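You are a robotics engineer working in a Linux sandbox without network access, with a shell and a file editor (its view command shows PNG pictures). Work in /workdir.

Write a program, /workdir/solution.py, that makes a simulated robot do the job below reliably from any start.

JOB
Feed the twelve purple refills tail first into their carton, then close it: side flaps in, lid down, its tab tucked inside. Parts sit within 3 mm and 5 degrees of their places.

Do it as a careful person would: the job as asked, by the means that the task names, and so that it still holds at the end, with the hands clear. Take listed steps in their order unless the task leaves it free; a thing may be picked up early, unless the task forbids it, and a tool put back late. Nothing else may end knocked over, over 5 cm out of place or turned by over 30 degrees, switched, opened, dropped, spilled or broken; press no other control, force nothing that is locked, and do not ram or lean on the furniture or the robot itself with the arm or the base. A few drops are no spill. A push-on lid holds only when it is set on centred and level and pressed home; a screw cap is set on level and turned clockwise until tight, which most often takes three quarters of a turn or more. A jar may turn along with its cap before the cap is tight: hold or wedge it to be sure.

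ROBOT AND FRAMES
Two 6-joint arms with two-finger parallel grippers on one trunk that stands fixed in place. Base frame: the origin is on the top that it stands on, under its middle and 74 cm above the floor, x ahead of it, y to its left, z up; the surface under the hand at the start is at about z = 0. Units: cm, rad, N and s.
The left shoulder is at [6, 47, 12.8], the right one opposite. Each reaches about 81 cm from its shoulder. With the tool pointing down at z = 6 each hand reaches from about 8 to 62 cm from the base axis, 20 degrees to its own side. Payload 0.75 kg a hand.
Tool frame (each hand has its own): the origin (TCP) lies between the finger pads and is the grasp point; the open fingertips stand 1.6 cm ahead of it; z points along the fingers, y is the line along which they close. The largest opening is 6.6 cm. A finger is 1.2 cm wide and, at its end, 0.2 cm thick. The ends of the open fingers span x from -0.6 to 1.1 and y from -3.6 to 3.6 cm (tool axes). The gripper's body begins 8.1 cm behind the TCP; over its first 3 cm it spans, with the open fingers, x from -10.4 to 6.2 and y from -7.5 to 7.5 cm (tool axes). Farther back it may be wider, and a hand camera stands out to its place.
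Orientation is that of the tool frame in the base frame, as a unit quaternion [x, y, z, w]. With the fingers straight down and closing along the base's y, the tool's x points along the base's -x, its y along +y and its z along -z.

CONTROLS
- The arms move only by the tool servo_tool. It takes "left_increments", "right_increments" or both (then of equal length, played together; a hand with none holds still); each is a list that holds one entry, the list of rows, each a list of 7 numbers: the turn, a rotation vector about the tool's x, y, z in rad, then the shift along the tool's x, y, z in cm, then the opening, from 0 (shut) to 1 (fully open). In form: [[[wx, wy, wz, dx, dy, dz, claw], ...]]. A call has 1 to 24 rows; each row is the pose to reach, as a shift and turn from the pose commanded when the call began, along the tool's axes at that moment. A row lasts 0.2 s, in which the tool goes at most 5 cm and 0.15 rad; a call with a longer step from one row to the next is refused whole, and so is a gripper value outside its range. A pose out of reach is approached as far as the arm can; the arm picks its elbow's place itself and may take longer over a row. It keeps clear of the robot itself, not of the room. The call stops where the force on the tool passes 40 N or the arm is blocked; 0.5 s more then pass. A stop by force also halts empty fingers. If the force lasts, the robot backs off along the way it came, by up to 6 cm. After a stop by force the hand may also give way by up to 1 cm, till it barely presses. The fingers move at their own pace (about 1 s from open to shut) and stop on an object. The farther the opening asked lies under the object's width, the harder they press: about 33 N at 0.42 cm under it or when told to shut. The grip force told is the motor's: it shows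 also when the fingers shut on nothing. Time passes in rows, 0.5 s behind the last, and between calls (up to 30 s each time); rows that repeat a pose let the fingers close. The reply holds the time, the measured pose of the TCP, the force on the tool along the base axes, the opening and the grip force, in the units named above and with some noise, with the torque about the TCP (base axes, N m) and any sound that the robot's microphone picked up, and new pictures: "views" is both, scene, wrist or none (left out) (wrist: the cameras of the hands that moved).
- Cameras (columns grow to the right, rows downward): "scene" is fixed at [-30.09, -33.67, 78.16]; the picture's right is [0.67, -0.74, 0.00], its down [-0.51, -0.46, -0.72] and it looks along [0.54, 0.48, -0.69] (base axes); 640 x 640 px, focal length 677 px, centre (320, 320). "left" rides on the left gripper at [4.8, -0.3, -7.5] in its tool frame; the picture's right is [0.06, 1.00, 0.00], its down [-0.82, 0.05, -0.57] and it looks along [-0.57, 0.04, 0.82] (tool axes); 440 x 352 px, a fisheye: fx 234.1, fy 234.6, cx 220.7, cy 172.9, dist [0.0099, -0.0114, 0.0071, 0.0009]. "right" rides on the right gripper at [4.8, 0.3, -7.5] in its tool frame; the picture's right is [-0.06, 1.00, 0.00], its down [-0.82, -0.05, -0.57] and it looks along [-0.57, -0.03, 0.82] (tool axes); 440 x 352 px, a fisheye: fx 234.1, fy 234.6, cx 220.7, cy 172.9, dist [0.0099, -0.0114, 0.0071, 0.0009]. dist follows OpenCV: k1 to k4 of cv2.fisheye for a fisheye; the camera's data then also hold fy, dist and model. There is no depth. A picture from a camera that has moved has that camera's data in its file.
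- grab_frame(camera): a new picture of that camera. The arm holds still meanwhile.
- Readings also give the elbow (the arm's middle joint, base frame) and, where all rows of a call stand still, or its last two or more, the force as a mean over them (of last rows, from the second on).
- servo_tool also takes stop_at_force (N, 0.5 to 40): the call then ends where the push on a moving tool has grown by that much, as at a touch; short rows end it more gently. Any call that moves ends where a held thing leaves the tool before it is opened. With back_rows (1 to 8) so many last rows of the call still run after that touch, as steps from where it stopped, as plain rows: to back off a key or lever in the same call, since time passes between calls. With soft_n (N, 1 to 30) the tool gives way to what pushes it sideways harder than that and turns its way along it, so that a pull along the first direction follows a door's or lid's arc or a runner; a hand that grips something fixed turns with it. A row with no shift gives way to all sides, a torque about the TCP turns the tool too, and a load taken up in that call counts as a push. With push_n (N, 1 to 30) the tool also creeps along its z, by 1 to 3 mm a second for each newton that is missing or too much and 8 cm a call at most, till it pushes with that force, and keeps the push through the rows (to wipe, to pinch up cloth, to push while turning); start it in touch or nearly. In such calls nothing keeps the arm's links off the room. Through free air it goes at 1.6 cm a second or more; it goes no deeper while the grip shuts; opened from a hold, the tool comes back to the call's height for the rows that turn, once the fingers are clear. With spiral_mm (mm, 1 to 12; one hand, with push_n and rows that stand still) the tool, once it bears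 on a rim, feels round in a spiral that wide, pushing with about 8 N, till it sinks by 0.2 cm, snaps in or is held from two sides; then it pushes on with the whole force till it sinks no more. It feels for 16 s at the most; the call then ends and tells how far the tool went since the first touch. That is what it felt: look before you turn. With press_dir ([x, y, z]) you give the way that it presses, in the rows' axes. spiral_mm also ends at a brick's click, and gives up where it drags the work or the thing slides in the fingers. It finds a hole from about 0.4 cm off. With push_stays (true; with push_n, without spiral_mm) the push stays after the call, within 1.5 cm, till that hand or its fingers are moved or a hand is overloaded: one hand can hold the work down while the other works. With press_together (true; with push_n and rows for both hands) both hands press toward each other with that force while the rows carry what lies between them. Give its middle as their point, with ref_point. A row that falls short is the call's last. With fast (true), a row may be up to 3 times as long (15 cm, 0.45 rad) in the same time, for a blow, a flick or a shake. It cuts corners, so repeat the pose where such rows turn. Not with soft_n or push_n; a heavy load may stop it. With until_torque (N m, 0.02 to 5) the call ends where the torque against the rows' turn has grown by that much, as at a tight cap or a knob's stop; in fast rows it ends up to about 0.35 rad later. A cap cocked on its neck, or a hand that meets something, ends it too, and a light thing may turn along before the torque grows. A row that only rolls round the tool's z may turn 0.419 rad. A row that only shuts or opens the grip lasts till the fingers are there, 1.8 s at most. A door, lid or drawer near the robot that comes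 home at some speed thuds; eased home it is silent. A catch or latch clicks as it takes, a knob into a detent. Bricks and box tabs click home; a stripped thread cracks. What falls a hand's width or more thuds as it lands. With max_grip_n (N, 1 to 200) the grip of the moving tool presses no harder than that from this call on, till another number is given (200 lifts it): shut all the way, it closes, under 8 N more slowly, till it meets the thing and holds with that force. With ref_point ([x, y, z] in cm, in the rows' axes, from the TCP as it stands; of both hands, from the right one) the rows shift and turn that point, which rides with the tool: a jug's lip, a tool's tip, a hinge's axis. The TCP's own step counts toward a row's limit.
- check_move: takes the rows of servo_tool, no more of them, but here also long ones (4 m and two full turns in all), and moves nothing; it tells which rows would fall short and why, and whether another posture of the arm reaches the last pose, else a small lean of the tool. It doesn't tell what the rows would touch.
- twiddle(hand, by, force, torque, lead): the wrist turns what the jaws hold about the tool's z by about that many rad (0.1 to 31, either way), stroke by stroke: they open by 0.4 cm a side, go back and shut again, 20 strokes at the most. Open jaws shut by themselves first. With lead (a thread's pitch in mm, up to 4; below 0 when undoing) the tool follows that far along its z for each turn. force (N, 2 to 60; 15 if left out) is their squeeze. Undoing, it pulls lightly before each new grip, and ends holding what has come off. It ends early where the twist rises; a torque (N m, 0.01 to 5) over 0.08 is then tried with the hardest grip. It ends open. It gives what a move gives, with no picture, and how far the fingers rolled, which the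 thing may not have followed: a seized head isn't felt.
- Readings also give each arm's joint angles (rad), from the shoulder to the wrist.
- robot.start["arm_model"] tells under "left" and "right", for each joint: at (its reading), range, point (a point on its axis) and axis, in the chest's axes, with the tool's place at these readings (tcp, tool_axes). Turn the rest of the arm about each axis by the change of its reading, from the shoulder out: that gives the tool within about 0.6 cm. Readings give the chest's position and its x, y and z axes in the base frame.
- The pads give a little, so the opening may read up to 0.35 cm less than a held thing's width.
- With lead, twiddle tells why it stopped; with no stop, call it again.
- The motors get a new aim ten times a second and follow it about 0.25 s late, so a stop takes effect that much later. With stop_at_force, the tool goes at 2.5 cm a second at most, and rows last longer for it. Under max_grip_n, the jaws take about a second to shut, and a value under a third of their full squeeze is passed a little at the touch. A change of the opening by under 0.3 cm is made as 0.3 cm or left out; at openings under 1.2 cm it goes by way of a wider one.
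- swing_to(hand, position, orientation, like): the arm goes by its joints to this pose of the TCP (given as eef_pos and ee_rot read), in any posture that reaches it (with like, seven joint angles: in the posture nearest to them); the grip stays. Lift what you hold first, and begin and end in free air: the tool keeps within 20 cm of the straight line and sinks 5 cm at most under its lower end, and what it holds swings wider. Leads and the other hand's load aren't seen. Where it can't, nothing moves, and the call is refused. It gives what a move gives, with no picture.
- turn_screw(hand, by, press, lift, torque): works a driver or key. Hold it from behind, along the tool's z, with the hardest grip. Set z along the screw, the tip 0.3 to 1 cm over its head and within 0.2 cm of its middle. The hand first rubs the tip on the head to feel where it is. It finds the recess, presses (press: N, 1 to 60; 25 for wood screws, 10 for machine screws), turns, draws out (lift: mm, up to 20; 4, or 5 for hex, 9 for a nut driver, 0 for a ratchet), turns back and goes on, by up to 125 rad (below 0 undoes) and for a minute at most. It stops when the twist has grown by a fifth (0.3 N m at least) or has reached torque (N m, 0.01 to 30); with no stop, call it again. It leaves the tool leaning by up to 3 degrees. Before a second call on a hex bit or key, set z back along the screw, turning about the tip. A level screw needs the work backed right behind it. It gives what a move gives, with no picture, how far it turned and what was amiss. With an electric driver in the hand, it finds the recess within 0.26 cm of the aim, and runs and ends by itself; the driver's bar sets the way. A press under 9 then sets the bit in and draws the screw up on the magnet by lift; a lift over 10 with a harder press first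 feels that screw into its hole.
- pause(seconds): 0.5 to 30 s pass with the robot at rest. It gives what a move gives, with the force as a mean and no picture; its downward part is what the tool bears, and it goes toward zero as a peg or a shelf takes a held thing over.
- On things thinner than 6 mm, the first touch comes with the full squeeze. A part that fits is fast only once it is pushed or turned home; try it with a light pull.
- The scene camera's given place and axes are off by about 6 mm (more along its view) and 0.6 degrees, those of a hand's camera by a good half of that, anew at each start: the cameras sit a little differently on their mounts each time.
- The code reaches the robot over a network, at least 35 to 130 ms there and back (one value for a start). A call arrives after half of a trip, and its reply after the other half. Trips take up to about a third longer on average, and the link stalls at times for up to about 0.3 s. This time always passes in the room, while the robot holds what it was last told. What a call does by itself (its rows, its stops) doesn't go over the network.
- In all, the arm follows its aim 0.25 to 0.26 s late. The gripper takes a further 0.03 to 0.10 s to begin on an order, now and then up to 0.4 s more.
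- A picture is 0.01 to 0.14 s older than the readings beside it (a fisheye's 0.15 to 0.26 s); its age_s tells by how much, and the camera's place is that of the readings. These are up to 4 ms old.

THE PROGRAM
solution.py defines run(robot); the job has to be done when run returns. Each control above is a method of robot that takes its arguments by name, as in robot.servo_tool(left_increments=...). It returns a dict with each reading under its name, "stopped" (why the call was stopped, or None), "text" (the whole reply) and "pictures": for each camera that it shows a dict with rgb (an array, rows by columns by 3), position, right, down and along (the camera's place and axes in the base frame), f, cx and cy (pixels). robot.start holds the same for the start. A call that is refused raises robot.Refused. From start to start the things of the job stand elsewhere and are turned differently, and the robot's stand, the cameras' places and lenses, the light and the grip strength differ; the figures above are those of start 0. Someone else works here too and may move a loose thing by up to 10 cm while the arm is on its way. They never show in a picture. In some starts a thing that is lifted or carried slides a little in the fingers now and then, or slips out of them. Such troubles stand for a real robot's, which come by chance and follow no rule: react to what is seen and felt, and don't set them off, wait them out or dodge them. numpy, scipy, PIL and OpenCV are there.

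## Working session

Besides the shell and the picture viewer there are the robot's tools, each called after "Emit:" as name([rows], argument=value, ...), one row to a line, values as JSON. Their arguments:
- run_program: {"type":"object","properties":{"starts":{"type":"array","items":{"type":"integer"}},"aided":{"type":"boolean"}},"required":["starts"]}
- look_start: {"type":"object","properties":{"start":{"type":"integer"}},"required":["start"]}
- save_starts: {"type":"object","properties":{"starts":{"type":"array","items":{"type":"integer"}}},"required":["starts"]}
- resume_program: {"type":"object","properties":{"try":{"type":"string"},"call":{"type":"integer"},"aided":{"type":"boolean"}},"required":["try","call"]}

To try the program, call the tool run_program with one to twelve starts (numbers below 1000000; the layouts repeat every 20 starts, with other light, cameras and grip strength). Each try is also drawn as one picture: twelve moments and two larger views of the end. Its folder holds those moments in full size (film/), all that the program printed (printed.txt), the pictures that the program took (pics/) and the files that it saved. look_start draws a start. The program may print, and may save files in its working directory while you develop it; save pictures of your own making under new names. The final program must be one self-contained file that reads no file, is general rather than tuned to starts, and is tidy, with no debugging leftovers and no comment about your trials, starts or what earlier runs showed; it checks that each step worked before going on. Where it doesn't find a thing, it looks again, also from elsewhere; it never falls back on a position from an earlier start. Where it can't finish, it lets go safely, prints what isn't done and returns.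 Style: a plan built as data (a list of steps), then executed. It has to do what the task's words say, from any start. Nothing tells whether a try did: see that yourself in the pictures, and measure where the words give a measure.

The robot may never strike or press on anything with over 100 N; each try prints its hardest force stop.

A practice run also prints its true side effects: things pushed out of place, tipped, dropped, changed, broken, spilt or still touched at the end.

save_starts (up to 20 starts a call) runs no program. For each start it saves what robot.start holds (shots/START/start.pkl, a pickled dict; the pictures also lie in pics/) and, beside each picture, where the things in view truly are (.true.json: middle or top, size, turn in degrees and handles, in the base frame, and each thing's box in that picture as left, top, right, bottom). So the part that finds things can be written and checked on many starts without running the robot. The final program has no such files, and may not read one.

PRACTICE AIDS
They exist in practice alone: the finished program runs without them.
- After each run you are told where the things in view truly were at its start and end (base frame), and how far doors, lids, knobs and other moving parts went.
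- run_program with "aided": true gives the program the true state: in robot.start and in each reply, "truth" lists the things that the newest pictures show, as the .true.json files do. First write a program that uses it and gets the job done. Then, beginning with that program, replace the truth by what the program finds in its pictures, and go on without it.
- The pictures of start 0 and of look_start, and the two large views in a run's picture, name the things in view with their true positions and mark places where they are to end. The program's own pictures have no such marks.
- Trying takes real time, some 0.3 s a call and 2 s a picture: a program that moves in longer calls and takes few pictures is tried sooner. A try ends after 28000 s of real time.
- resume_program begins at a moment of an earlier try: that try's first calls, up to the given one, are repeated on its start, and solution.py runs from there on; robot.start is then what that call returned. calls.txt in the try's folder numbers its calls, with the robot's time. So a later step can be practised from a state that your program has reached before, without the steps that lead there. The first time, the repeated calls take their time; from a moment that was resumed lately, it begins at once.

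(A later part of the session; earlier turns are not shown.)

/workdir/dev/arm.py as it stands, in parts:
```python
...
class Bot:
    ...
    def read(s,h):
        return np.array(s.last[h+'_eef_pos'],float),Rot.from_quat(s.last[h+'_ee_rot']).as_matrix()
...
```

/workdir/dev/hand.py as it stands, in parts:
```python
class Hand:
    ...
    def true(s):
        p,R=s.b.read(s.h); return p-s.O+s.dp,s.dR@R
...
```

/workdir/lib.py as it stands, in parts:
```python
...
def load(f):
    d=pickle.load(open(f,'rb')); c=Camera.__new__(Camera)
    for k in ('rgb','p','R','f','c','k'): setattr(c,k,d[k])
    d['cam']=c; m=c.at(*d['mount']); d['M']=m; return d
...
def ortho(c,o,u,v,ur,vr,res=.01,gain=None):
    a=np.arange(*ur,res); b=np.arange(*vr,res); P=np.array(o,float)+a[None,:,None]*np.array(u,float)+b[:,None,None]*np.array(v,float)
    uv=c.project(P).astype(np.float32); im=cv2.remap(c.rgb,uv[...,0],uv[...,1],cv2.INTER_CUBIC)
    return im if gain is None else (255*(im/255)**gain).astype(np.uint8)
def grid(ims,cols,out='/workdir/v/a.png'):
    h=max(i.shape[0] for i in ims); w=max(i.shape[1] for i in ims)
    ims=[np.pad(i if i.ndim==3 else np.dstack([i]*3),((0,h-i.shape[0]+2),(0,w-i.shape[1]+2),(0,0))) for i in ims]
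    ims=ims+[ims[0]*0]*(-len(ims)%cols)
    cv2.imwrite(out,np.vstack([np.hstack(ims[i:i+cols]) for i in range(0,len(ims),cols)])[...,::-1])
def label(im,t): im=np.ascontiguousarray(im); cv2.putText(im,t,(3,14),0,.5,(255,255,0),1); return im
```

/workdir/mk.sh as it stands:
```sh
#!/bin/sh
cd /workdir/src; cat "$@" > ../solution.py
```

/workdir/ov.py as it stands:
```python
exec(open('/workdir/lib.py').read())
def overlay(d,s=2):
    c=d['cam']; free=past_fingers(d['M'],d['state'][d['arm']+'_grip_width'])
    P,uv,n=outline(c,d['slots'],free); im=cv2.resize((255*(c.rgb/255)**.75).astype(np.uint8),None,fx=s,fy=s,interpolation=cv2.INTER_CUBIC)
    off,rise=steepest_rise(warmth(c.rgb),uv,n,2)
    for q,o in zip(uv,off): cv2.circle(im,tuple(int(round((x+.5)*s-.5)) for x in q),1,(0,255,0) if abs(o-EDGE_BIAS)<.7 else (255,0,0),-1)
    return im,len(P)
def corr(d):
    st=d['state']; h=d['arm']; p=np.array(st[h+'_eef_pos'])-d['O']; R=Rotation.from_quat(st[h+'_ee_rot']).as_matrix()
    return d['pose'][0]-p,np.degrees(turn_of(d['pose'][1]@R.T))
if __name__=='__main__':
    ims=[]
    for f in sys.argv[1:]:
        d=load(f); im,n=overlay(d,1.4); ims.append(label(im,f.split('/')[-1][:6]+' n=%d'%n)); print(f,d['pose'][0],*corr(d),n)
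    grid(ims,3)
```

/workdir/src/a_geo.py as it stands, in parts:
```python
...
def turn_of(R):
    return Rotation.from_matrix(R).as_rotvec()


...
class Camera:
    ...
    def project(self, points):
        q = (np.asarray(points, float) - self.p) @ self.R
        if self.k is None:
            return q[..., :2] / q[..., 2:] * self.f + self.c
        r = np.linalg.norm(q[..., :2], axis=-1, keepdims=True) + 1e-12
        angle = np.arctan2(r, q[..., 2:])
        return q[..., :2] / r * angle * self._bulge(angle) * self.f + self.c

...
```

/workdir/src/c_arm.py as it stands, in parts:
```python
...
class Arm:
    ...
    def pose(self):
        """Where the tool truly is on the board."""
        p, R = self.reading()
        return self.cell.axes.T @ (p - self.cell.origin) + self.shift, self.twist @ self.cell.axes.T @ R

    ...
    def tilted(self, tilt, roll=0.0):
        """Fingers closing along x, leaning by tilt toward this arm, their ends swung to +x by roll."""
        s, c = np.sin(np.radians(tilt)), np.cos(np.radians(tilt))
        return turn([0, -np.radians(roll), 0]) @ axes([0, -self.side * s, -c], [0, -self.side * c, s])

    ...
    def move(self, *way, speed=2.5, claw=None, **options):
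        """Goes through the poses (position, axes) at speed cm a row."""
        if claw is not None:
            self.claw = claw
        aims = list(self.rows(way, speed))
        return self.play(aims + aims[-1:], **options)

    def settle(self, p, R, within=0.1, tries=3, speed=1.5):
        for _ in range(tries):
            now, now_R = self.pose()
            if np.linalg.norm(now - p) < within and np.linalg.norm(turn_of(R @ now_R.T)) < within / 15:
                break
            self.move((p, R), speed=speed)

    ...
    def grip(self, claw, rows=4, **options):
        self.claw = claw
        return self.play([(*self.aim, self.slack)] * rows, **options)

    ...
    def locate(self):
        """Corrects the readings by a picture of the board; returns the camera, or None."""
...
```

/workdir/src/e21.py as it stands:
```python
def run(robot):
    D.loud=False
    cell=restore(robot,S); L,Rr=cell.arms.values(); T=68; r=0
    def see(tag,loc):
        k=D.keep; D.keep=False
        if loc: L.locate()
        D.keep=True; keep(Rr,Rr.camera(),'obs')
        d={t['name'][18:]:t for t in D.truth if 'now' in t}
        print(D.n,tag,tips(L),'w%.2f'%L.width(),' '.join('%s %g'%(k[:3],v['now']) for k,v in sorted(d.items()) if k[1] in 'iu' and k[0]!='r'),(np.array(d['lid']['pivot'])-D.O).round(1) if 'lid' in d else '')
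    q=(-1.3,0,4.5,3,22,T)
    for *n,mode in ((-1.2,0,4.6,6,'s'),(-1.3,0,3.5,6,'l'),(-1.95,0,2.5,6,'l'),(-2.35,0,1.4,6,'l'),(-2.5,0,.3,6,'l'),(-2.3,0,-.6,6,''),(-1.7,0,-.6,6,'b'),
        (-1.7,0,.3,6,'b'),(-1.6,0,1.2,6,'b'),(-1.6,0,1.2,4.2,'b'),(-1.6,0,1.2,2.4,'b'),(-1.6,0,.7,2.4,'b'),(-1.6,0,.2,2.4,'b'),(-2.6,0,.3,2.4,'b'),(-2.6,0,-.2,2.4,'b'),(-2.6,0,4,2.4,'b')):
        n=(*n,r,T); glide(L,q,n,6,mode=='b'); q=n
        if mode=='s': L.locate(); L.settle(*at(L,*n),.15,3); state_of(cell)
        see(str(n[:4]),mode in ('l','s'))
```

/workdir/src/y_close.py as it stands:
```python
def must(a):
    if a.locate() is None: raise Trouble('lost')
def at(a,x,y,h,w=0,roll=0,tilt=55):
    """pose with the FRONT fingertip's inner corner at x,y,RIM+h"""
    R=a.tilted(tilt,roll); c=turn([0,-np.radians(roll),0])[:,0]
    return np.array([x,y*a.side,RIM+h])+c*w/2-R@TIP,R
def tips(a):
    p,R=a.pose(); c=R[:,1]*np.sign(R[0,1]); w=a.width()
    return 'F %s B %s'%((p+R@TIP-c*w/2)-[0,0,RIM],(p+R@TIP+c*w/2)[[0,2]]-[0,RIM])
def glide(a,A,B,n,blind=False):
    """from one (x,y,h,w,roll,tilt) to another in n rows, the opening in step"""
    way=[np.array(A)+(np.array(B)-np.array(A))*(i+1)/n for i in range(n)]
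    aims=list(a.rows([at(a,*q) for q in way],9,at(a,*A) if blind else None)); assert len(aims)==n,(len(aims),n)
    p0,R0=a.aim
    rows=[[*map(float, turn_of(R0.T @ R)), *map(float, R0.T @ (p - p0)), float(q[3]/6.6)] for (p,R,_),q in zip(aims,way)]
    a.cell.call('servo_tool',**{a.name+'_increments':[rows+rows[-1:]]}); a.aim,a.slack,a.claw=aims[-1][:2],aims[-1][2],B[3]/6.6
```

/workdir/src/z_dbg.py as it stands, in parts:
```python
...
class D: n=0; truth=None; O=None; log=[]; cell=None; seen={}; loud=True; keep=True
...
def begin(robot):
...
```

View /workdir/v/a.png

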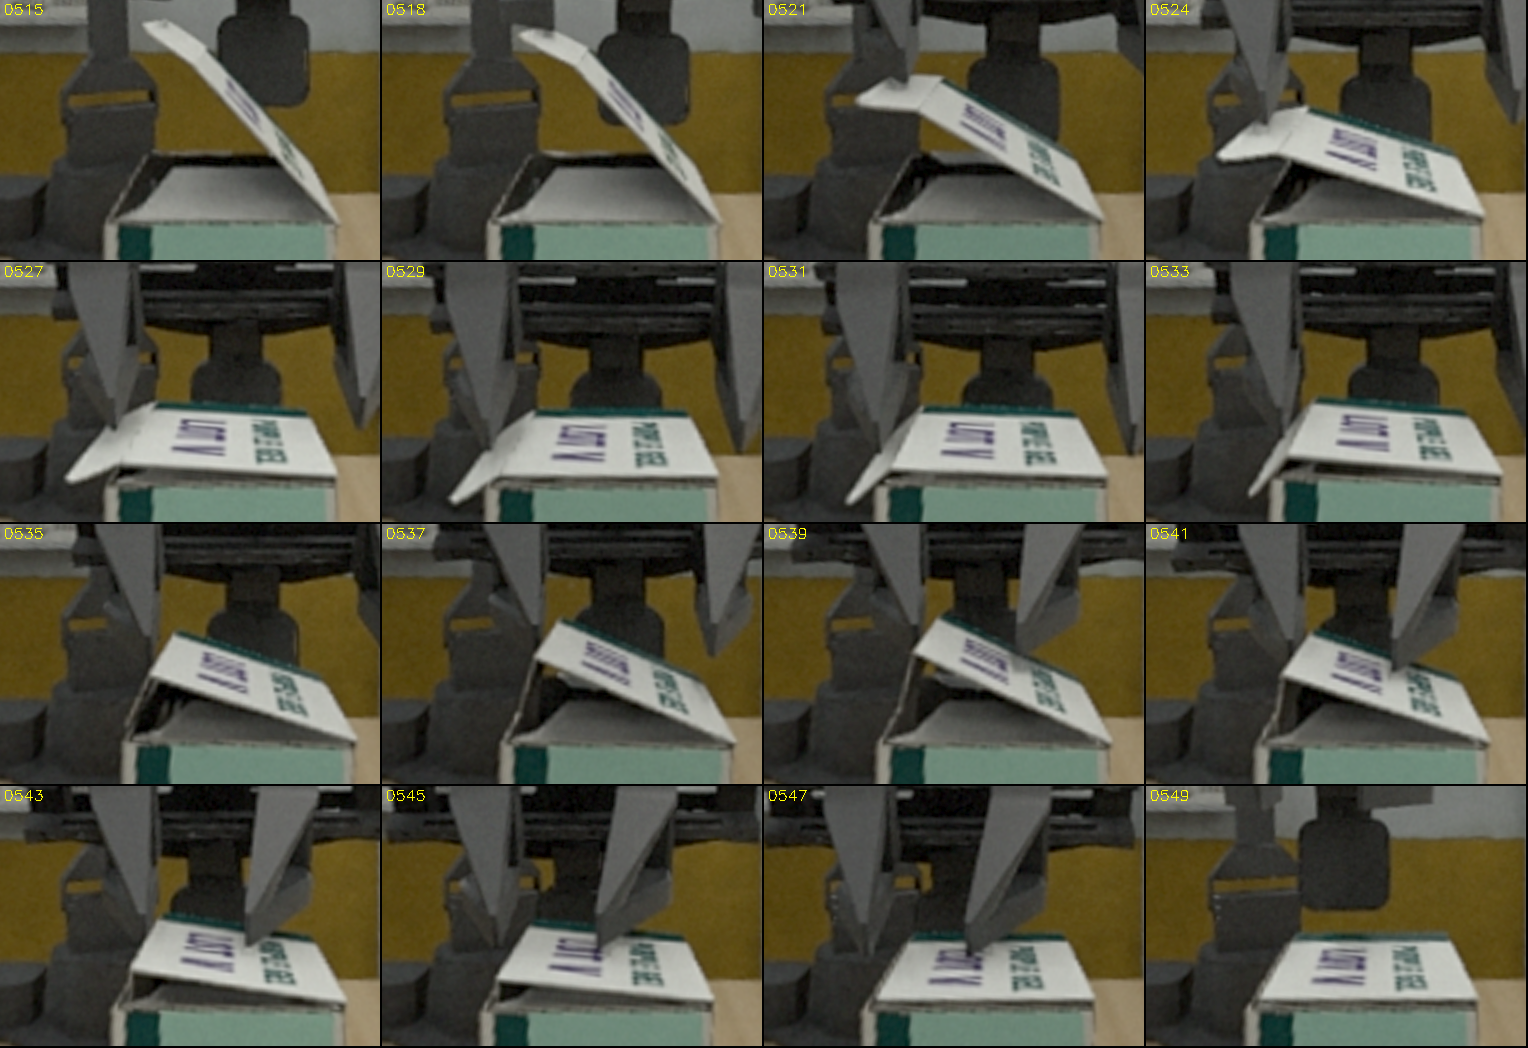

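View /workdir/start0/pics/000_scene.png

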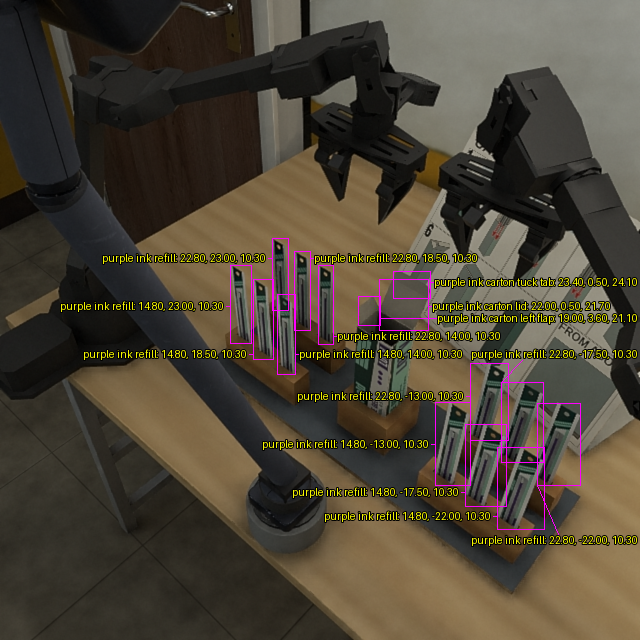

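```bash
cd /workdir && ls shots/0 shots/0/pics; python3 -c "
import json,glob
for f in sorted(glob.glob('shots/0/pics/*scene.true.json')):
    d=json.load(open(f)); d=d if isinstance(d,list) else d.get('things',d)
    for t in d[:2]+d[12:]: print(t)
"; cat runs/022_start0/log.txt | grep '^\[' | cut -c1-260
```

```text
shots/0:
pics
start.pkl

shots/0/pics:
000_left.json
000_left.png
000_left.true.json
000_right.json
000_right.png
000_right.true.json
000_scene.json
000_scene.png
000_scene.true.json
{'name': 'purple ink refill', 'centre': [14.8, 14.0, 10.3], 'size': [18.0, 2.7, 0.4], 'yaw': 180.0, 'tilt': 90, 'foot_top_z': [1.3, 19.3], 'box': [277, 294, 295, 374]}
{'name': 'purple ink refill', 'centre': [22.8, 14.0, 10.3], 'size': [18.0, 2.7, 0.4], 'yaw': 180.0, 'tilt': 90, 'foot_top_z': [1.3, 19.3], 'box': [318, 265, 333, 344]}
{'name': 'purple ink carton tuck tab', 'centre': [23.4, 0.5, 24.1], 'handles': [[23.6, 0.5, 24.6]], 'moves': 'turns', 'axis': [0.0, -1.0, 0.0], 'pivot': [23.2, 0.5, 23.5], 'now': 12.0, 'shut_open': [100.0, 0.0], 'box': [393, 271, 430, 298]}
{'name': 'purple ink carton lid', 'centre': [22.0, 0.5, 21.7], 'handles': [[23.1, 0.5, 23.3]], 'moves': 'turns', 'axis': [0.0, 1.0, 0.0], 'pivot': [20.9, 0.5, 20.1], 'now': 122.0, 'shut_open': [0.0, 150.0], 'box': [379, 279, 428, 330]}
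{'name': 'purple ink carton right flap', 'centre': [19.0, -2.7, 21.0], 'handles': [[18.8, -3.1, 21.7]], 'moves': 'turns', 'axis': [1.0, 0.0, 0.0], 'pivot': [18.8, -2.2, 20.1], 'now': 118.0, 'shut_open': [0.0, 140.0]}
{'name': 'purple ink carton left flap', 'centre': [19.0, 3.6, 21.1], 'handles': [[18.8, 3.9, 21.7]], 'moves': 'turns', 'axis': [-1.0, 0.0, 0.0], 'pivot': [18.8, 3.2, 20.1], 'now': 112.0, 'shut_open': [0.0, 140.0], 'box': [358, 296, 380, 325]}
[61] (1.1 -1.4|89)
[95] (1.6 -1.3|86) (1.4 1.1|86)
[128] (1.6 -1.3|86) (1.1 -1.2|86) (1.4 1.1|86)
[169] (1.7 -1.3|87) (1.2 -1.3|87) (1.5 1.2|87) (1.0 1.2|86)
[201] (1.7 -1.3|87) (1.2 -1.3|87) (0.7 -1.0|86) (1.5 1.2|87) (1.0 1.2|86)
[245] (1.7 -1.2|87) (1.2 -1.2|86) (0.7 -0.9|86) (1.5 1.3|87) (1.0 1.3|86) (0.2 1.1|86)
[281] (1.3 -1.3|87) (0.8 -1.1|87) (0.1 -1.3|87) (1.6 1.2|88) (1.1 1.2|87) (0.4 1.0|87)
[312] (1.8 -1.3|88) (1.3 -1.3|87) (0.8 -1.1|87) (0.1 -1.3|87) (1.6 1.2|88) (1.1 1.2|87) (0.4 1.0|87) (-0.2 1.0|86)
[346] (1.9 -1.3|89) (1.4 -1.3|88) (0.8 -1.1|87) (0.1 -1.3|87) (-0.5 -0.9|87) (1.7 1.2|88) (1.2 1.2|87) (0.5 1.0|87) (-0.1 1.1|87)
[383] (1.9 -1.2|89) (1.4 -1.2|88) (0.9 -1.0|87) (0.1 -1.1|87) (-0.5 -0.7|87) (1.7 1.3|88) (1.2 1.3|87) (0.5 1.1|87) (-0.1 1.3|87) (-0.8 1.3|86)
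[413] (1.9 -1.2|89) (1.4 -1.2|88) (0.9 -1.0|88) (0.1 -1.1|88) (-0.5 -0.8|87) (-1.1 -1.0|87) (1.7 1.3|88) (1.2 1.3|88) (0.5 1.1|88) (-0.1 1.3|88) (-0.8 1.3|87)
[450] (2.0 -1.2|90) (1.5 -1.2|89) (1.0 -1.0|88) (0.2 -1.2|88) (-0.4 -0.8|88) (-0.9 -1.2|87) (1.8 1.3|89) (1.3 1.3|88) (0.6 1.1|88) (0.0 1.3|88) (-0.8 1.3|88) (-1.3 1.2|87)
```

```bash
cd /workdir && cat t17.py; python3 -c "import mujoco" 2>&1 | tail -1; grep -v '^\[' runs/022_start0/log.txt | grep -v lift | cut -c1-120; ls runs/021_start0 | head -80 | tr '\n' ' '
```

```text
exec(open('/workdir/lib.py').read())
ims=[]
for run in sys.argv[1:]:
  for f in sorted(glob.glob(f'runs/{run}/*.pkl')):
    d=load(f); p=d['pose'][0]
    if abs(p[1])<1.5 and abs(p[2]-26)<1.5 and d['state'][d['arm']+'_grip_width']>5:
        im=ortho(d['cam'],[0,0,19.5],[0,-1,0],[-1,0,0],(-4,4),(-3.5,3.5),.03,gain=.7)
        ims.append(label(im,f.split('/')[-1][:6]))
grid(ims,6)
0 over [-0.4  -0.98 21.36] [-0.42 -0.97] t-p [-0.2 -0.1 -0.1] 0.1
0 down [ 1.   -1.2   4.64] [ 1.29 -1.04] t-p [ 0.1 -0.2  0.2] 0.1
1 over [-0.53  0.73 21.36] [-0.41  0.72] t-p [-0.3  0.1 -0.2] 0.1
1 down [0.76 1.14 4.7 ] [1.34 1.04] t-p [0.1 0.  0.1] 0.1
2 over [-0.36 -0.79 20.93] [-0.38 -0.77] t-p [-0.1 -0.1 -0.1] 0.1
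2 down [ 0.45 -1.16  4.22] [ 1.   -1.12] t-p [ 0.1 -0.1 -0. ] 0.1
3 over [-0.54  0.61 20.91] [-0.53  0.67] t-p [-0.4  0.1 -0.1] 0.1
3 down [0.29 1.14 4.22] [0.89 1.14] t-p [ 0.   0.1 -0. ] 0.1
4 over [-0.7  -0.72 21.29] [-0.6  -0.76] t-p [-0.2 -0.1 -0.1] 0.07
4 down [ 0.07 -1.11  4.03] [ 0.7  -1.07] t-p [ 0.   0.1 -0. ] 0.07
5 over [-0.56  0.99 20.86] [-0.63  0.89] t-p [-0.3  0.2 -0.1] 0.1
5 down [-0.21  1.23  3.76] [0.18 0.57] t-p [-0.2  0.3  0.5] 0.1
6 over [-0.85 -0.87 21.3 ] [-0.74 -0.83] t-p [-0.1 -0.1 -0.1] 0.07
6 down [-0.43 -1.24  4.44] [ 0.12 -1.16] t-p [ 0.1 -0.1 -0. ] 0.07
7 over [-0.92  1.05 20.9 ] [-0.91  0.99] t-p [-0.4  0.1 -0.1] 0.1
7 down [-0.74  1.19  4.06] [-0.25  1.19] t-p [-0.  -0.2  0. ] 0.1
8 over [-0.89 -1.01 20.86] [-0.94 -0.93] t-p [-0.2 -0.1 -0.1] 0.1
8 down [-0.89 -1.13  3.85] [-0.33 -1.31] t-p [ 0.   0.3 -0.1] 0.1
9 over [-1.29  0.77 21.05] [-1.29  0.75] t-p [-0.3  0.1 -0. ] 0.07
9 down [-1.13  1.14  4.1 ] [-0.6   1.13] t-p [-0.1  0.1  0.1] 0.07
10 over [-1.35 -0.83 21.31] [-1.25 -0.88] t-p [-0.1 -0.  -0. ] 0.07
10 down [-1.41 -1.15  4.03] [-0.86 -1.01] t-p [-0.1  0.1  0.1] 0.07
11 over [-1.12  1.   20.81] [-1.09  0.95] t-p [-0.4  0.  -0.1] 0.07
11 down [-1.66  1.13  3.99] [-1.17  1.23] t-p [-0.1 -0.1  0. ] 0.07
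0004_l_begin.pkl 0006_l_begin.pkl 0008_r_begin.pkl 0010_r_begin.pkl 0014_l_must.pkl 0016_l_must.pkl 0019_r_must.pkl 0021_r_must.pkl 0024_l_must.pkl 0027_l_must.pkl 0043_l_must.pkl 0045_l_must.pkl 0047_l_must.pkl 0050_l_must.pkl 0056_l_must.pkl 0059_r_must.pkl 0062_r_must.pkl 0085_r_must.pkl 0087_r_must.pkl 0089_r_must.pkl 0092_r_must.pkl 0099_r_must.pkl 0102_l_must.pkl 0105_l_must.pkl 0117_l_must.pkl 0119_l_must.pkl 0121_l_must.pkl 0123_l_must.pkl 0131_l_must.pkl 0134_r_must.pkl 0137_r_must.pkl 0152_r_must.pkl 0154_r_must.pkl 0156_r_must.pkl 0158_r_must.pkl 0179_r_must.pkl 0182_l_must.pkl 0185_l_must.pkl 0198_l_must.pkl 0200_l_must.pkl 0202_l_must.pkl 0204_l_must.pkl 0214_l_must.pkl 0217_r_must.pkl 0219_r_must.pkl calls.txt film film.png log.txt pics printed.txt solution.py state_231.txt 
```

```bash
cd /workdir && cp src/e21.py src/closure_ok.txt && cat > src/e22.py <<'E'
def run(robot):
    D.loud=False
    cell=begin(robot); L,Rr=cell.arms.values()
    for a in (L,Rr): a.move(([0,25*a.side,29],a.tilted(40)))
    for a in (L,Rr):
        R=a.tilted(40); c=np.array([-1.,-1.2*a.side,26.5]); a.move(([0,10*a.side,29],R),(c,R)); a.locate(); a.settle(c,R,.2); a.locate()
        s0,t0=a.shift,a.twist; foot=R.T@[0,0,-17.7]
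        def dev(tag):
            a.shift,a.twist=s0,t0; p0,R0=a.pose(); cam=a.locate(); p,Q=a.pose()
            print(a.name[0],tag,p0,'tcp',p-p0,'foot',p+Q@foot-p0-R0@foot,np.degrees(turn_of(Q@R0.T)).round(1),'LOST' if cam is None else round(a.match,2)); a.shift,a.twist=s0,t0
        dev('same')
        for d in ([-2,0,0],[1,0,0],[0,2,0],[0,-2,0],[0,0,2],[0,0,-1.5]):
            a.move((c+d,R),(c,R),speed=1); dev(str(d))
        for w in (.5,0):
            a.grip(w); dev('w%g'%w)
        for z in (24,22.5):
            a.move((c+[0,0,z-26.5],R),speed=1); dev('z%g'%z)
        a.grip(.3); dev('w.3')
        a.move((c+[0,0,2],R),([0,25*a.side,29],R),claw=.3)
E
./mk.sh a_geo.py b_board.py c_arm.py z_dbg.py y_close.py e22.py
```

```text
(no output)
```

Emit:
run_program(starts=[0], aided=true)

```text
start 0: the program ran to its end; ended at 72 s after 69 calls; force stops 0; side effects: none; picture: runs/030_start0/film.png
truly, at the start (base frame, cm): purple ink refill middle [14.8, 14.0, 10.3], turned 180.0 degrees; purple ink refill middle [22.8, 14.0, 10.3], turned 180.0 degrees; purple ink refill middle [14.8, 18.5, 10.3], turned 180.0 degrees; purple ink refill middle [22.8, 18.5, 10.3], turned 180.0 degrees; purple ink refill middle [14.8, 23.0, 10.3], turned 180.0 degrees; purple ink refill middle [22.8, 23.0, 10.3], turned 180.0 degrees; purple ink refill middle [14.8, -13.0, 10.3], turned 180.0 degrees; purple ink refill middle [22.8, -13.0, 10.3], turned 180.0 degrees; purple ink refill middle [14.8, -17.5, 10.3], turned 180.0 degrees; purple ink refill middle [22.8, -17.5, 10.3], turned 180.0 degrees; purple ink refill middle [14.8, -22.0, 10.3], turned 180.0 degrees; purple ink refill middle [22.8, -22.0, 10.3], turned 180.0 degrees; purple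 ink carton tuck tab middle [23.4, 0.5, 24.1], turned to 12.0 degrees (shut 100.0, open 0.0); purple ink carton lid middle [22.0, 0.5, 21.7], turned to 122.0 degrees (shut 0.0, open 150.0); purple ink carton right flap middle [19.0, -2.7, 21.0], turned to 118.0 degrees (shut 0.0, open 140.0); purple ink carton left flap middle [19.0, 3.6, 21.1], turned to 112.0 degrees (shut 0.0, open 140.0)
truly, at the end (base frame, cm): purple ink refill middle [14.8, 14.0, 10.3], turned 180.0 degrees; purple ink refill middle [22.8, 14.0, 10.3], turned 180.0 degrees; purple ink refill middle [14.8, 18.5, 10.3], turned 180.0 degrees; purple ink refill middle [22.8, 18.5, 10.3], turned 180.0 degrees; purple ink refill middle [14.8, 23.0, 10.3], turned 180.0 degrees; purple ink refill middle [22.8, 23.0, 10.3], turned 180.0 degrees; purple ink refill middle [14.8, -13.0, 10.3], turned 180.0 degrees; purple ink refill middle [22.8, -13.0, 10.3], turned 180.0 degrees; purple ink refill middle [14.8, -17.5, 10.3], turned 180.0 degrees; purple ink refill middle [22.8, -17.5, 10.3], turned 180.0 degrees; purple ink refill middle [14.8, -22.0, 10.3], turned 180.0 degrees; purple ink refill middle [22.8, -22.0, 10.3], turned 180.0 degrees; purple ink carton right flap middle [19.0, -2.7, 21.0], turned to 118.0 degrees (shut 0.0, open 140.0); purple ink carton left flap middle [19.0, 3.6, 21.1], turned to 112.0 degrees (shut 0.0, open 140.0); purple ink carton tuck tab middle [23.4, 0.5, 24.1], turned to 12.0 degrees (shut 100.0, open 0.0); purple ink carton lid middle [22.0, 0.5, 21.7], turned to 122.0 degrees (shut 0.0, open 150.0)
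truly, parts that move: purple ink carton tuck tab turns from 100 (shut) to 0 (open) degrees: 12 at the start, 12 to 12 on the way, 12 at the end; purple ink carton lid turns from 0 (shut) to 150 (open) degrees: 122 at the start, 122 to 122 on the way, 122 at the end; purple ink carton right flap turns from 0 (shut) to 140 (open) degrees: 118 at the start, 118 to 118 on the way, 118 at the end; purple ink carton left flap turns from 0 (shut) to 140 (open) degrees: 112 at the start, 112 to 112 on the way, 112 at the end
l same [-1.08 -1.24 26.52] tcp [-0.05 -0.02 -0.  ] foot [-0.06 -0.03 -0.  ] [-0.   0.1  0. ] 0.94
l [-2, 0, 0] [-0.87 -1.15 26.46] tcp [-0.03 -0.02  0.03] foot [-0.05 -0.01  0.03] [ 0.   0.1 -0. ] 0.91
l [1, 0, 0] [-1.   -1.3  26.44] tcp [-0.06 -0.07  0.02] foot [-0.1  -0.02  0.02] [ 0.1  0.1 -0.1] 0.96
l [0, 2, 0] [-1.03 -1.   26.51] tcp [-0.01 -0.01  0.02] foot [-0.03  0.02  0.02] [0.1 0.  0. ] 0.93
l [0, -2, 0] [-1.07 -1.52 26.61] tcp [-0.02 -0.01  0.01] foot [-0.01 -0.03  0.01] [-0.1 -0.  -0.1] 0.94
l [0, 0, 2] [-0.97 -1.14 26.5 ] tcp [-0.05 -0.    0.01] foot [-0.08  0.    0.01] [ 0.   0.1 -0.1] 0.97
l [0, 0, -1.5] [-0.81 -1.05 26.66] tcp [-0.04 -0.03 -0.01] foot [-0.07  0.01 -0.01] [ 0.1  0.1 -0. ] 0.87
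l w0.5 [-0.88 -1.08 26.74] tcp [-0.   -0.    0.01] foot [-0.01  0.01  0.02] [0. 0. 0.] 0.89
l w0 [-0.83 -1.12 26.82] tcp [ 0.06 -0.11  0.02] foot [ 0.02 -0.05  0.02] [ 0.2  0.2 -0. ] 0.93
l z24 [-1.04 -1.2  23.76] tcp [-0.08  0.03 -0.01] foot [-0.08  0.   -0.01] [-0.1  0.  -0.4] 0.93
l z22.5 [-1.13 -1.09 22.55] tcp [-0.1  -0.01 -0.02] foot [-0.13 -0.02 -0.02] [-0.   0.1 -0.4] 0.93
l w.3 [-1.21 -1.19 22.46] tcp [-0.11  0.02  0.03] foot [-0.13  0.04  0.03] [ 0.1  0.1 -0.5] 0.98
r same [-0.91  1.26 26.49] tcp [ 0.    0.01 -0.01] foot [ 0.    0.   -0.01] [-0. -0.  0.] 0.92
r [-2, 0, 0] [-1.3   0.97 26.51] tcp [ 0.04  0.   -0.  ] foot [ 0.02 -0.01 -0.  ] [-0.   0.1  0. ] 0.98
r [1, 0, 0] [-0.84  1.28 26.47] tcp [ 0.01  0.02 -0.02] foot [ 0.01  0.03 -0.02] [0.1 0.  0. ] 0.98
r [0, 2, 0] [-0.97  1.35 26.43] tcp [ 0.02  0.   -0.01] foot [ 0.01 -0.02 -0.01] [-0.1  0.   0.1] 0.92
r [0, -2, 0] [-1.07  0.97 26.55] tcp [-0.02  0.02  0.03] foot [-0.01  0.02  0.03] [ 0.  -0.   0.1] 0.93
r [0, 0, 2] [-1.08  1.35 26.79] tcp [-0.02  0.01 -0.  ] foot [-0.02  0.01 -0.  ] [-0.  -0.   0.1] 0.94
r [0, 0, -1.5] [-0.96  1.05 26.09] tcp [ 0.04  0.02 -0.01] foot [ 0.03 -0.   -0.01] [-0.1  0.   0.1] 0.95
r w0.5 [-0.89  1.12 26.29] tcp [ 0.04 -0.02 -0.01] foot [ 0.01  0.   -0.01] [0.1 0.1 0.2] 0.97
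r w0 [-0.77  1.08 26.3 ] tcp [ 0.04 -0.   -0.05] foot [ 0.02  0.02 -0.05] [0.1 0.1 0.2] 0.95
r z24 [-1.08  1.16 24.09] tcp [-0.02  0.   -0.08] foot [ 0.    0.04 -0.08] [ 0.1 -0.1  0.3] 0.97
r z22.5 [-1.08  1.17 22.48] tcp [-0.03 -0.03 -0.07] foot [-0.01  0.03 -0.07] [ 0.2 -0.1  0.3] 0.96
r w.3 [-1.07  1.13 22.22] tcp [-0.04  0.13  0.03] foot [-0.02  0.08  0.03] [-0.2 -0.1  0.3] 0.97
```

```bash
cd /workdir && cat > t17.py <<'E'
exec(open('/workdir/lib.py').read())
ims=[]
for run in sys.argv[1:]:
  for f in sorted(glob.glob(f'runs/{run}/*.pkl')):
    d=load(f); p=d['pose'][0]
    if abs(p[1])<1.5 and (abs(p[2]-26)<1.5 or p[2]>38) and d['state'][d['arm']+'_grip_width']>2.5:
        im=ortho(d['cam'],[0,0,19.5 if p[2]<30 else 20.1],[0,-1,0],[-1,0,0],(-4,4),(-3.5,3.5),.03,gain=.7)
        for y in (-2.7,2.7):
            for x in (-2.05,2.05): cv2.circle(im,(int((4-y)/.03),int((3.5-x)/.03)),2,(255,0,0),-1)
        ims.append(label(im,f.split('/')[-1][:6]))
grid(ims[:24],6)
E
python3 t17.py 021_start0 021_start6
```

```text
(no output)
```

View /workdir/v/a.png

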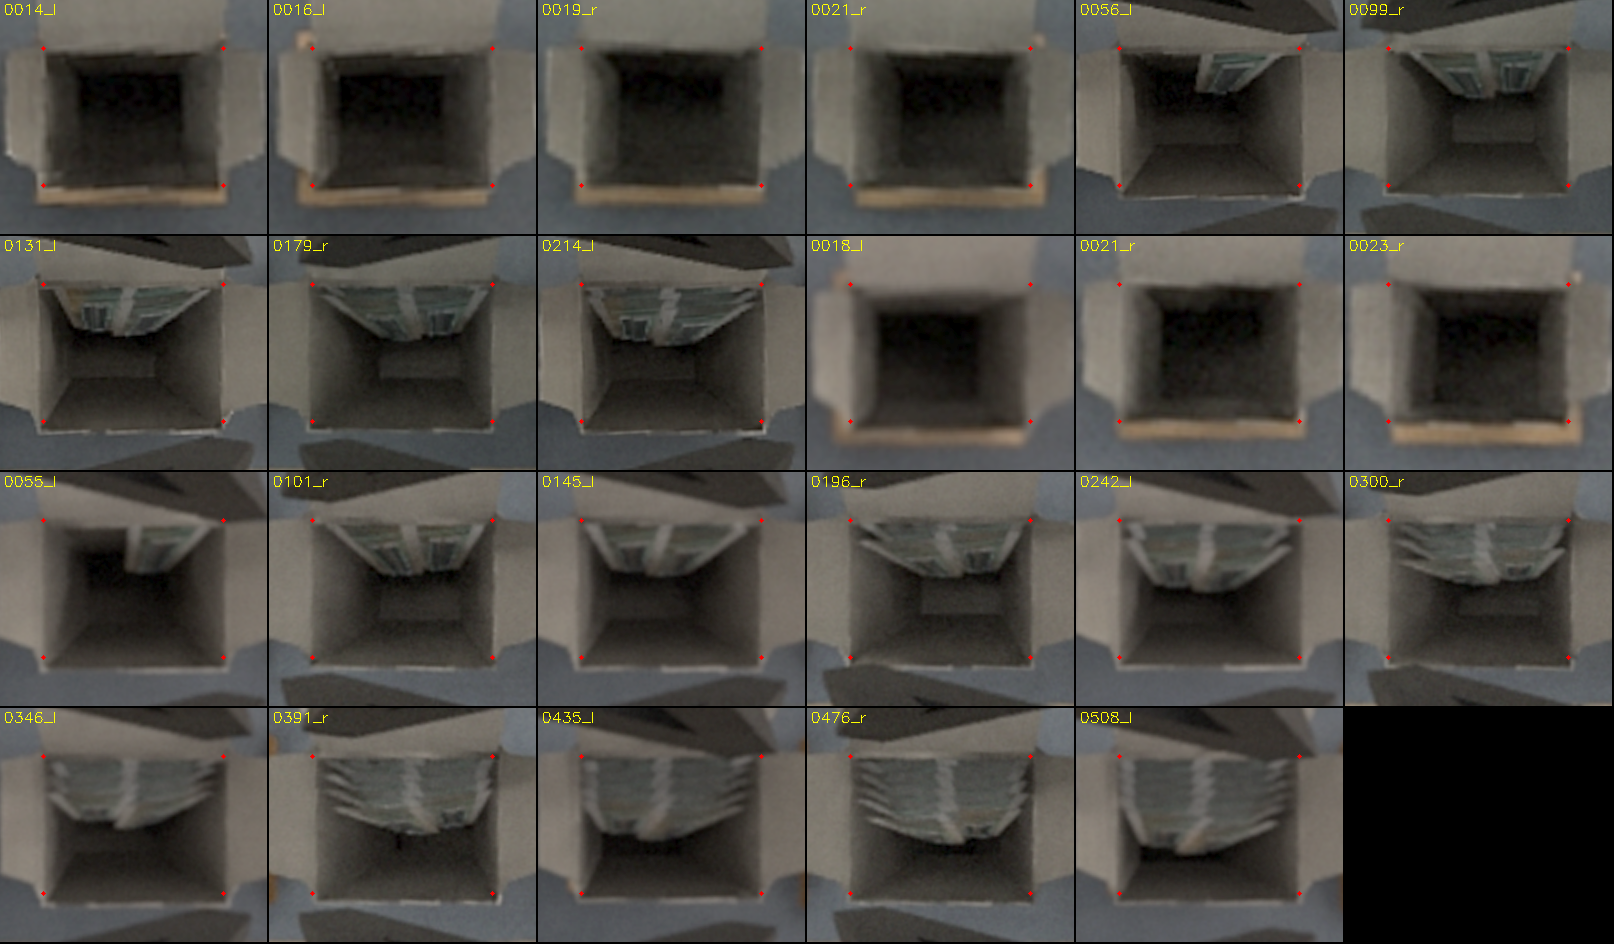

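```bash
cd /workdir && cat > t19.py <<'E'
exec(open('/workdir/lib.py').read())
ims=[]
for f in sorted(glob.glob('runs/030_start0/*dev.pkl')):
    d=load(f); c=d['cam']
    if d['state'][d['arm']+'_grip_width']<6: continue
    im=ortho(c,[0,0,20.1],[0,-1,0],[-1,0,0],(-4,4),(-3.5,3.5),.02).astype(float).mean(2)
    px=im[:,140:260].mean(1); x=3.5-.02*np.arange(len(px)); g=np.gradient(px)
    py=im[130:220].mean(0); y=4-.02*np.arange(len(py)); gy=np.gradient(py)
    def pk(v,s,lo,hi): m=(s>lo)&(s<hi); return round(s[m][v[m].argmax()],2)
    print(f[-16:-8],c.p,'back',pk(-g,x,1.5,2.6),'front rise',pk(g,x,-2.7,-1.7),'peak',pk(px,x,-2.6,-1.7),'left',pk(-gy,y,2.3,3.2),'right',pk(gy,y,-3.2,-2.3))
    if len(ims)<1 or len(ims)<2 and d['arm']=='right':
        im=ortho(c,[0,0,20.1],[0,-1,0],[-1,0,0],(-4,4),(-3.5,3.5),.0125,.7)
        for y in (-2.7,2.7):
            for x in (-2.05,2.05): cv2.circle(im,(int((4-y)/.0125),int((3.5-x)/.0125)),2,(255,0,0),-1)
        ims.append(im)
for f in ('runs/023_start0/0460_l_must.pkl','runs/023_start0/0469_r_must.pkl'):
    d=load(f); sg=1 if d['arm']=='left' else -1
    im=ortho(d['cam'],[0,2.8*sg,0],[1,0,0],[0,0,-1],(-4,4),(-22,-15),.0125,.7)
    for x in (-2.05,2.05):
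        for z in (20.1,18,16): cv2.circle(im,(int((4+x)/.0125),int((22-z)/.0125)),2,(255,0,0),-1)
    ims.append(im)
grid(ims,2)
E
python3 t19.py
```

```text
0/0018_l [-0.73 -0.06 35.6 ] back 1.74 front rise -2.3 peak -2.36 left 2.68 right -2.54
0/0020_l [-0.47  0.01 35.57] back 1.8 front rise -2.26 peak -2.34 left 2.68 right -2.58
0/0022_l [-0.71 -0.17 35.54] back 1.74 front rise -2.3 peak -2.34 left 2.68 right -2.56
0/0024_l [-0.59  0.2  35.6 ] back 1.76 front rise -2.28 peak -2.34 left 2.68 right -2.56
0/0026_l [-0.65 -0.28 35.69] back 1.76 front rise -2.28 peak -2.34 left 2.68 right -2.56
0/0028_l [-0.65  0.09 35.59] back 1.76 front rise -2.28 peak -2.36 left 2.68 right -2.56
0/0030_l [-0.47  0.06 35.74] back 1.76 front rise -2.3 peak -2.34 left 2.68 right -2.58
0/0046_r [-0.54  0.35 35.  ] back 1.8 front rise -2.24 peak -2.3 left 2.56 right -2.7
0/0048_r [-0.87  0.03 35.02] back 1.84 front rise -2.24 peak -2.3 left 2.56 right -2.66
0/0050_r [-0.54  0.38 34.97] back 1.8 front rise -2.24 peak -2.3 left 2.56 right -2.66
0/0052_r [-0.56  0.4  34.93] back 1.82 front rise -2.24 peak -2.3 left 2.56 right -2.68
0/0054_r [-0.78  0.08 35.11] back 1.8 front rise -2.28 peak -2.34 left 2.54 right -2.68
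0/0056_r [-0.72  0.37 35.3 ] back 1.8 front rise -2.26 peak -2.32 left 2.58 right -2.7
0/0058_r [-0.63  0.25 34.61] back 1.82 front rise -2.22 peak -2.28 left 2.58 right -2.66
```

View /workdir/v/a.png

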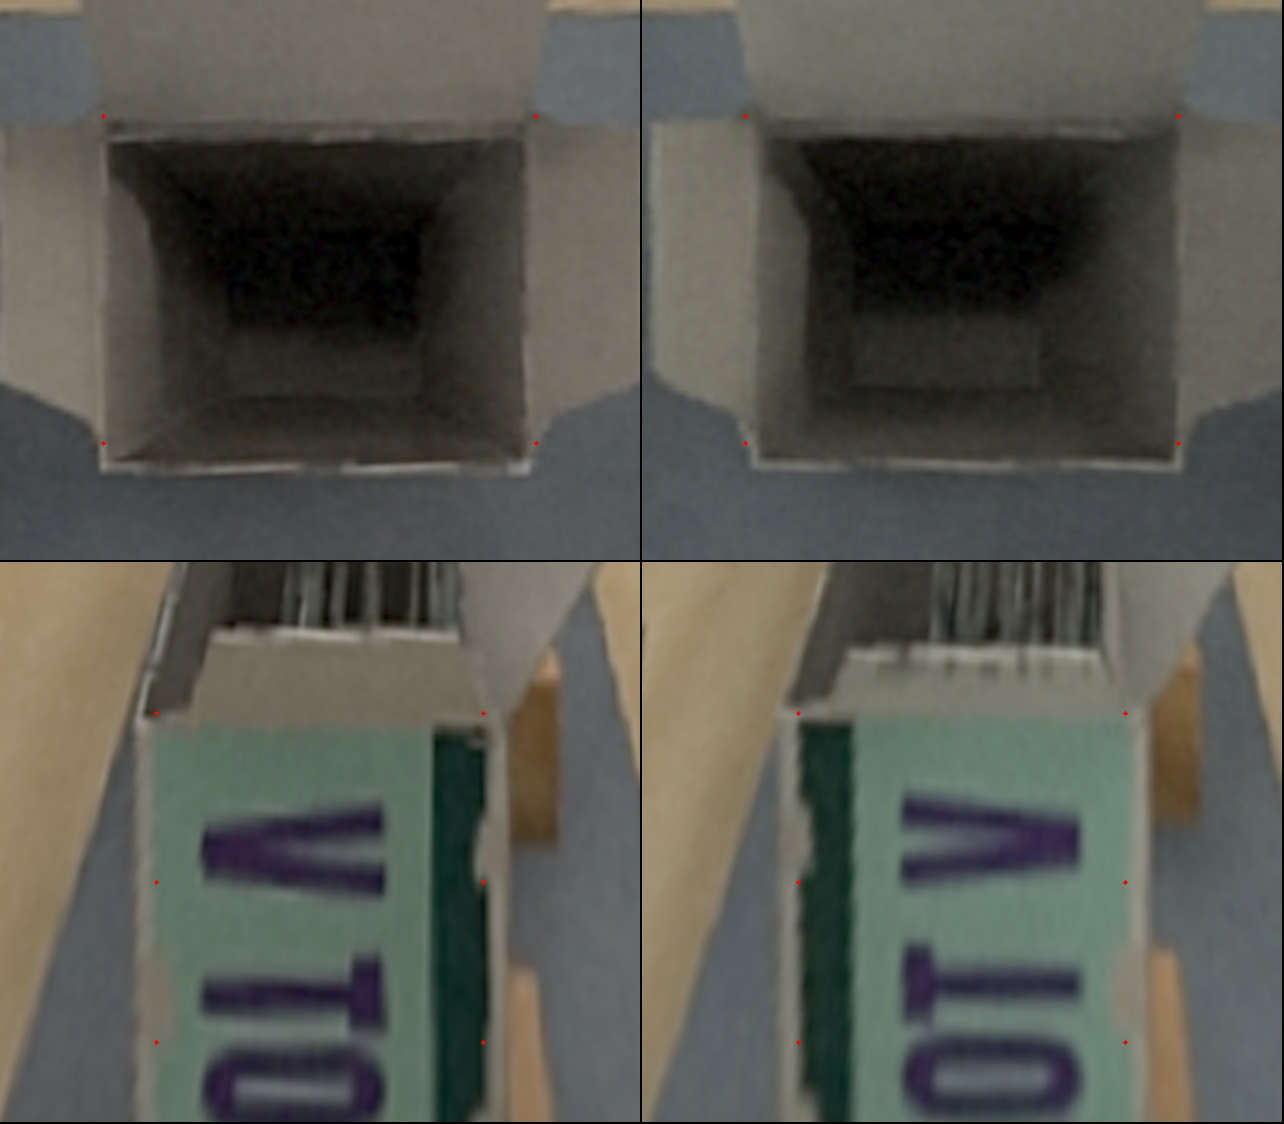

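```bash
cd /workdir && cat > t20.py <<'E'
exec(open('/workdir/lib.py').read())
seen=set()
for f in sorted(glob.glob('runs/02[6-9]*/*.pkl')):
    for t in load(f)['truth'] or []:
        if 'size' in t and t['name'] not in seen: seen.add(t['name']); print(t)
d=load('runs/030_start0/0018_l_dev.pkl'); print(d['cam'].f,d['cam'].c)
for t in d['truth']:
    if 'size' in t:
        c=np.array(t['centre'])-d['O']; P=c+np.array([(a*.2,b*1.35,e*9) for a in(1,-1) for b in(1,-1) for e in(1,-1)]); uv=d['cam'].project(P)
        print(c,t.get('box'),np.r_[uv.min(0),uv.max(0)].round(1))
    else: print(t)
E
python3 t20.py; python3 ov.py runs/030_start0/0018_l_dev.pkl runs/030_start0/0046_r_dev.pkl runs/023_start0/0460_l_must.pkl
```

```text
{'name': 'purple ink refill', 'centre': [18.4, -0.3, 10.5], 'size': [18.0, 2.7, 0.4], 'yaw': 179.0, 'tilt': 88, 'foot_top_z': [1.5, 19.5]}
{'name': 'purple ink refill carton', 'centre': [18.7, 0.5, 10.7], 'size': [5.4, 4.7, 18.8], 'yaw': -90.0, 'tilt': 1, 'foot_top_z': [1.3, 20.2]}
{'name': 'refill packing board', 'centre': [18.8, 0.5, 3.5], 'size': [54.0, 17.0, 6.9], 'yaw': -90.0, 'tilt': 0, 'foot_top_z': [0.0, 6.9]}
{'name': 'refill carton leaflet', 'centre': [47.6, -5.3, 13.3], 'size': [42.0, 19.3, 26.5], 'yaw': -104.0, 'tilt': 0, 'foot_top_z': [0.0, 26.5]}
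[234.1 234.6] [220.7 172.9]
[-4.  13.5 10.3] None [226.9 273.4 248.2 367. ]
[ 4.  13.5 10.3] None [144.1 270.6 177.6 361.8]
[-4.  18.  10.3] None [225.3 299.6 243.4 398.3]
[ 4.  18.  10.3] None [148.  296.8 177.4 393.7]
[-4.  22.5 10.3] None [223.8 323.2 239.1 422.5]
[ 4.  22.5 10.3] None [152.1 320.5 177.7 418.5]
[ -4.  -13.5  10.3] None [235.4  22.5 261.5 114.4]
[  4.  -13.5  10.3] None [160.9  18.5 187.7 111.6]
[ -4.  -18.   10.3] None [236.3  -8.9 260.   88.2]
[  4.  -18.   10.3] None [168.9 -12.6 190.2  85.5]
[ -4.  -22.5  10.3] None [237.  -33.1 258.4  64.5]
[  4.  -22.5  10.3] None [176.  -36.6 192.8  61.9]
{'name': 'purple ink carton right flap', 'centre': [19.0, -2.7, 21.0], 'handles': [[18.8, -3.1, 21.7]], 'moves': 'turns', 'axis': [1.0, 0.0, 0.0], 'pivot': [18.8, -2.2, 20.1], 'now': 118.0, 'shut_open': [0.0, 140.0]}
{'name': 'purple ink carton tuck tab', 'centre': [23.4, 0.5, 24.1], 'handles': [[23.6, 0.5, 24.6]], 'moves': 'turns', 'axis': [0.0, -1.0, 0.0], 'pivot': [23.2, 0.5, 23.5], 'now': 12.0, 'shut_open': [100.0, 0.0]}
{'name': 'purple ink carton lid', 'centre': [22.0, 0.5, 21.7], 'handles': [[23.1, 0.5, 23.3]], 'moves': 'turns', 'axis': [0.0, 1.0, 0.0], 'pivot': [20.9, 0.5, 20.1], 'now': 122.0, 'shut_open': [0.0, 150.0]}
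{'name': 'purple ink carton left flap', 'centre': [19.0, 3.6, 21.1], 'handles': [[18.8, 3.9, 21.7]], 'moves': 'turns', 'axis': [-1.0, 0.0, 0.0], 'pivot': [18.8, 3.2, 20.1], 'now': 112.0, 'shut_open': [0.0, 140.0]}
runs/030_start0/0018_l_dev.pkl [-1.12 -1.26 26.52] [-0.18 -0.39 -0.64] [ 1.06 -5.05 -2.01] 263
runs/030_start0/0046_r_dev.pkl [-0.91  1.27 26.49] [-0.49  0.55  0.26] [ 1.4  -1.5  -1.08] 298
runs/023_start0/0460_l_must.pkl [ 0.68  7.41 23.88] [-1.01 -0.3  -1.24] [ 2.77 -4.5  -2.62] 237
```

View /workdir/v/a.png

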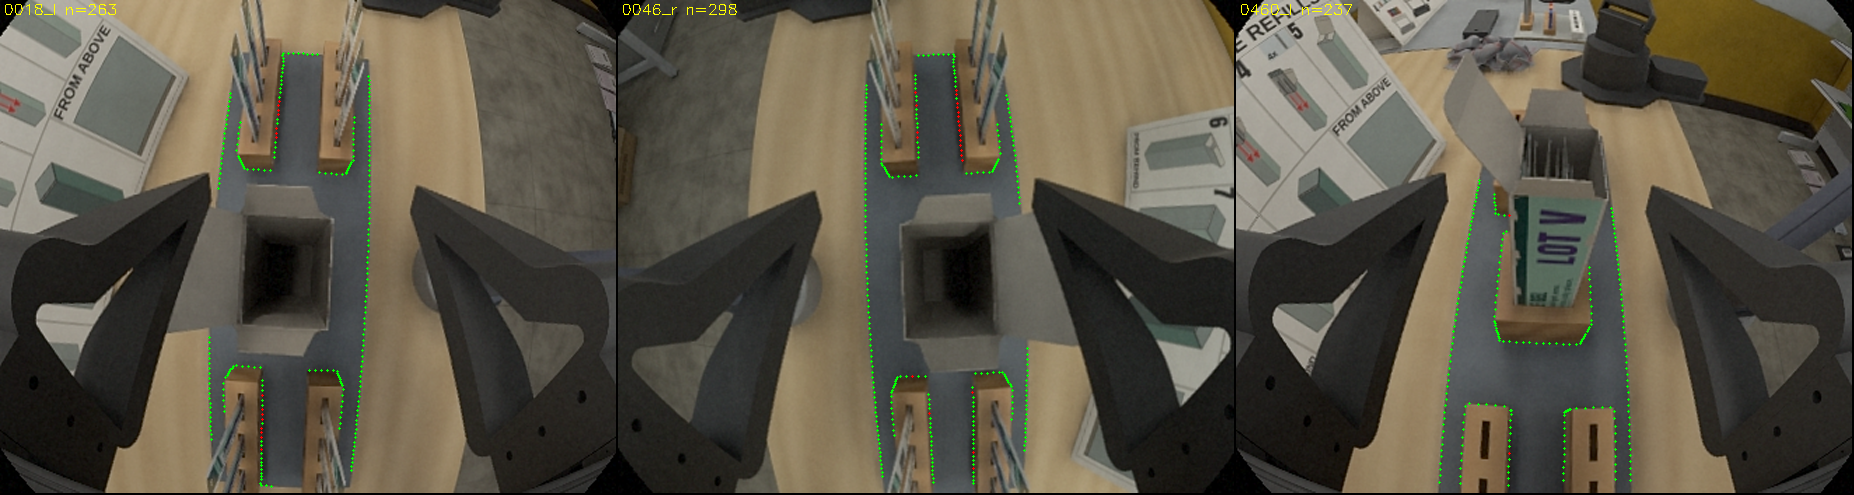

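```bash
cd /workdir && ls -la v | head -60; ls *.py; for r in 002_start1 003_start0 004_start0 005_start0 006_start0 010_start1 011_start0 013_start0; do echo $r $(ls runs/$r/pics | wc -l) $(grep -ci 'leaf\|sheet' runs/$r/solution.py); done
```

```text
total 37480
drwxr-xr-x 2 agent agent     4096 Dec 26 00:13 .
drwxr-xr-x 9 agent agent     4096 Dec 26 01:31 ..
-rw-r--r-- 1 agent agent  1260107 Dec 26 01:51 a.png
-rw-r--r-- 1 agent agent  1535069 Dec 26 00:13 b.png
-rw-r--r-- 1 agent agent 35573054 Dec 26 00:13 sheet.pkl
ba.py
dump.py
ik.py
lib.py
mont.py
obs.py
ov.py
show.py
solution.py
t1.py
t10.py
t11.py
t12.py
t13.py
t14.py
t15.py
t16.py
t17.py
t18.py
t19.py
t2.py
t20.py
t21.py
t22.py
t23.py
t3.py
t4.py
t5.py
t6.py
t7.py
t8.py
t9.py
002_start1 6
003_start0 30 1
004_start0 78 0
005_start0 56 0
006_start0 6 0
010_start1 24 0
011_start0 86 0
013_start0 38 0grep: runs/002_start1/solution.py: No such file or directory
```

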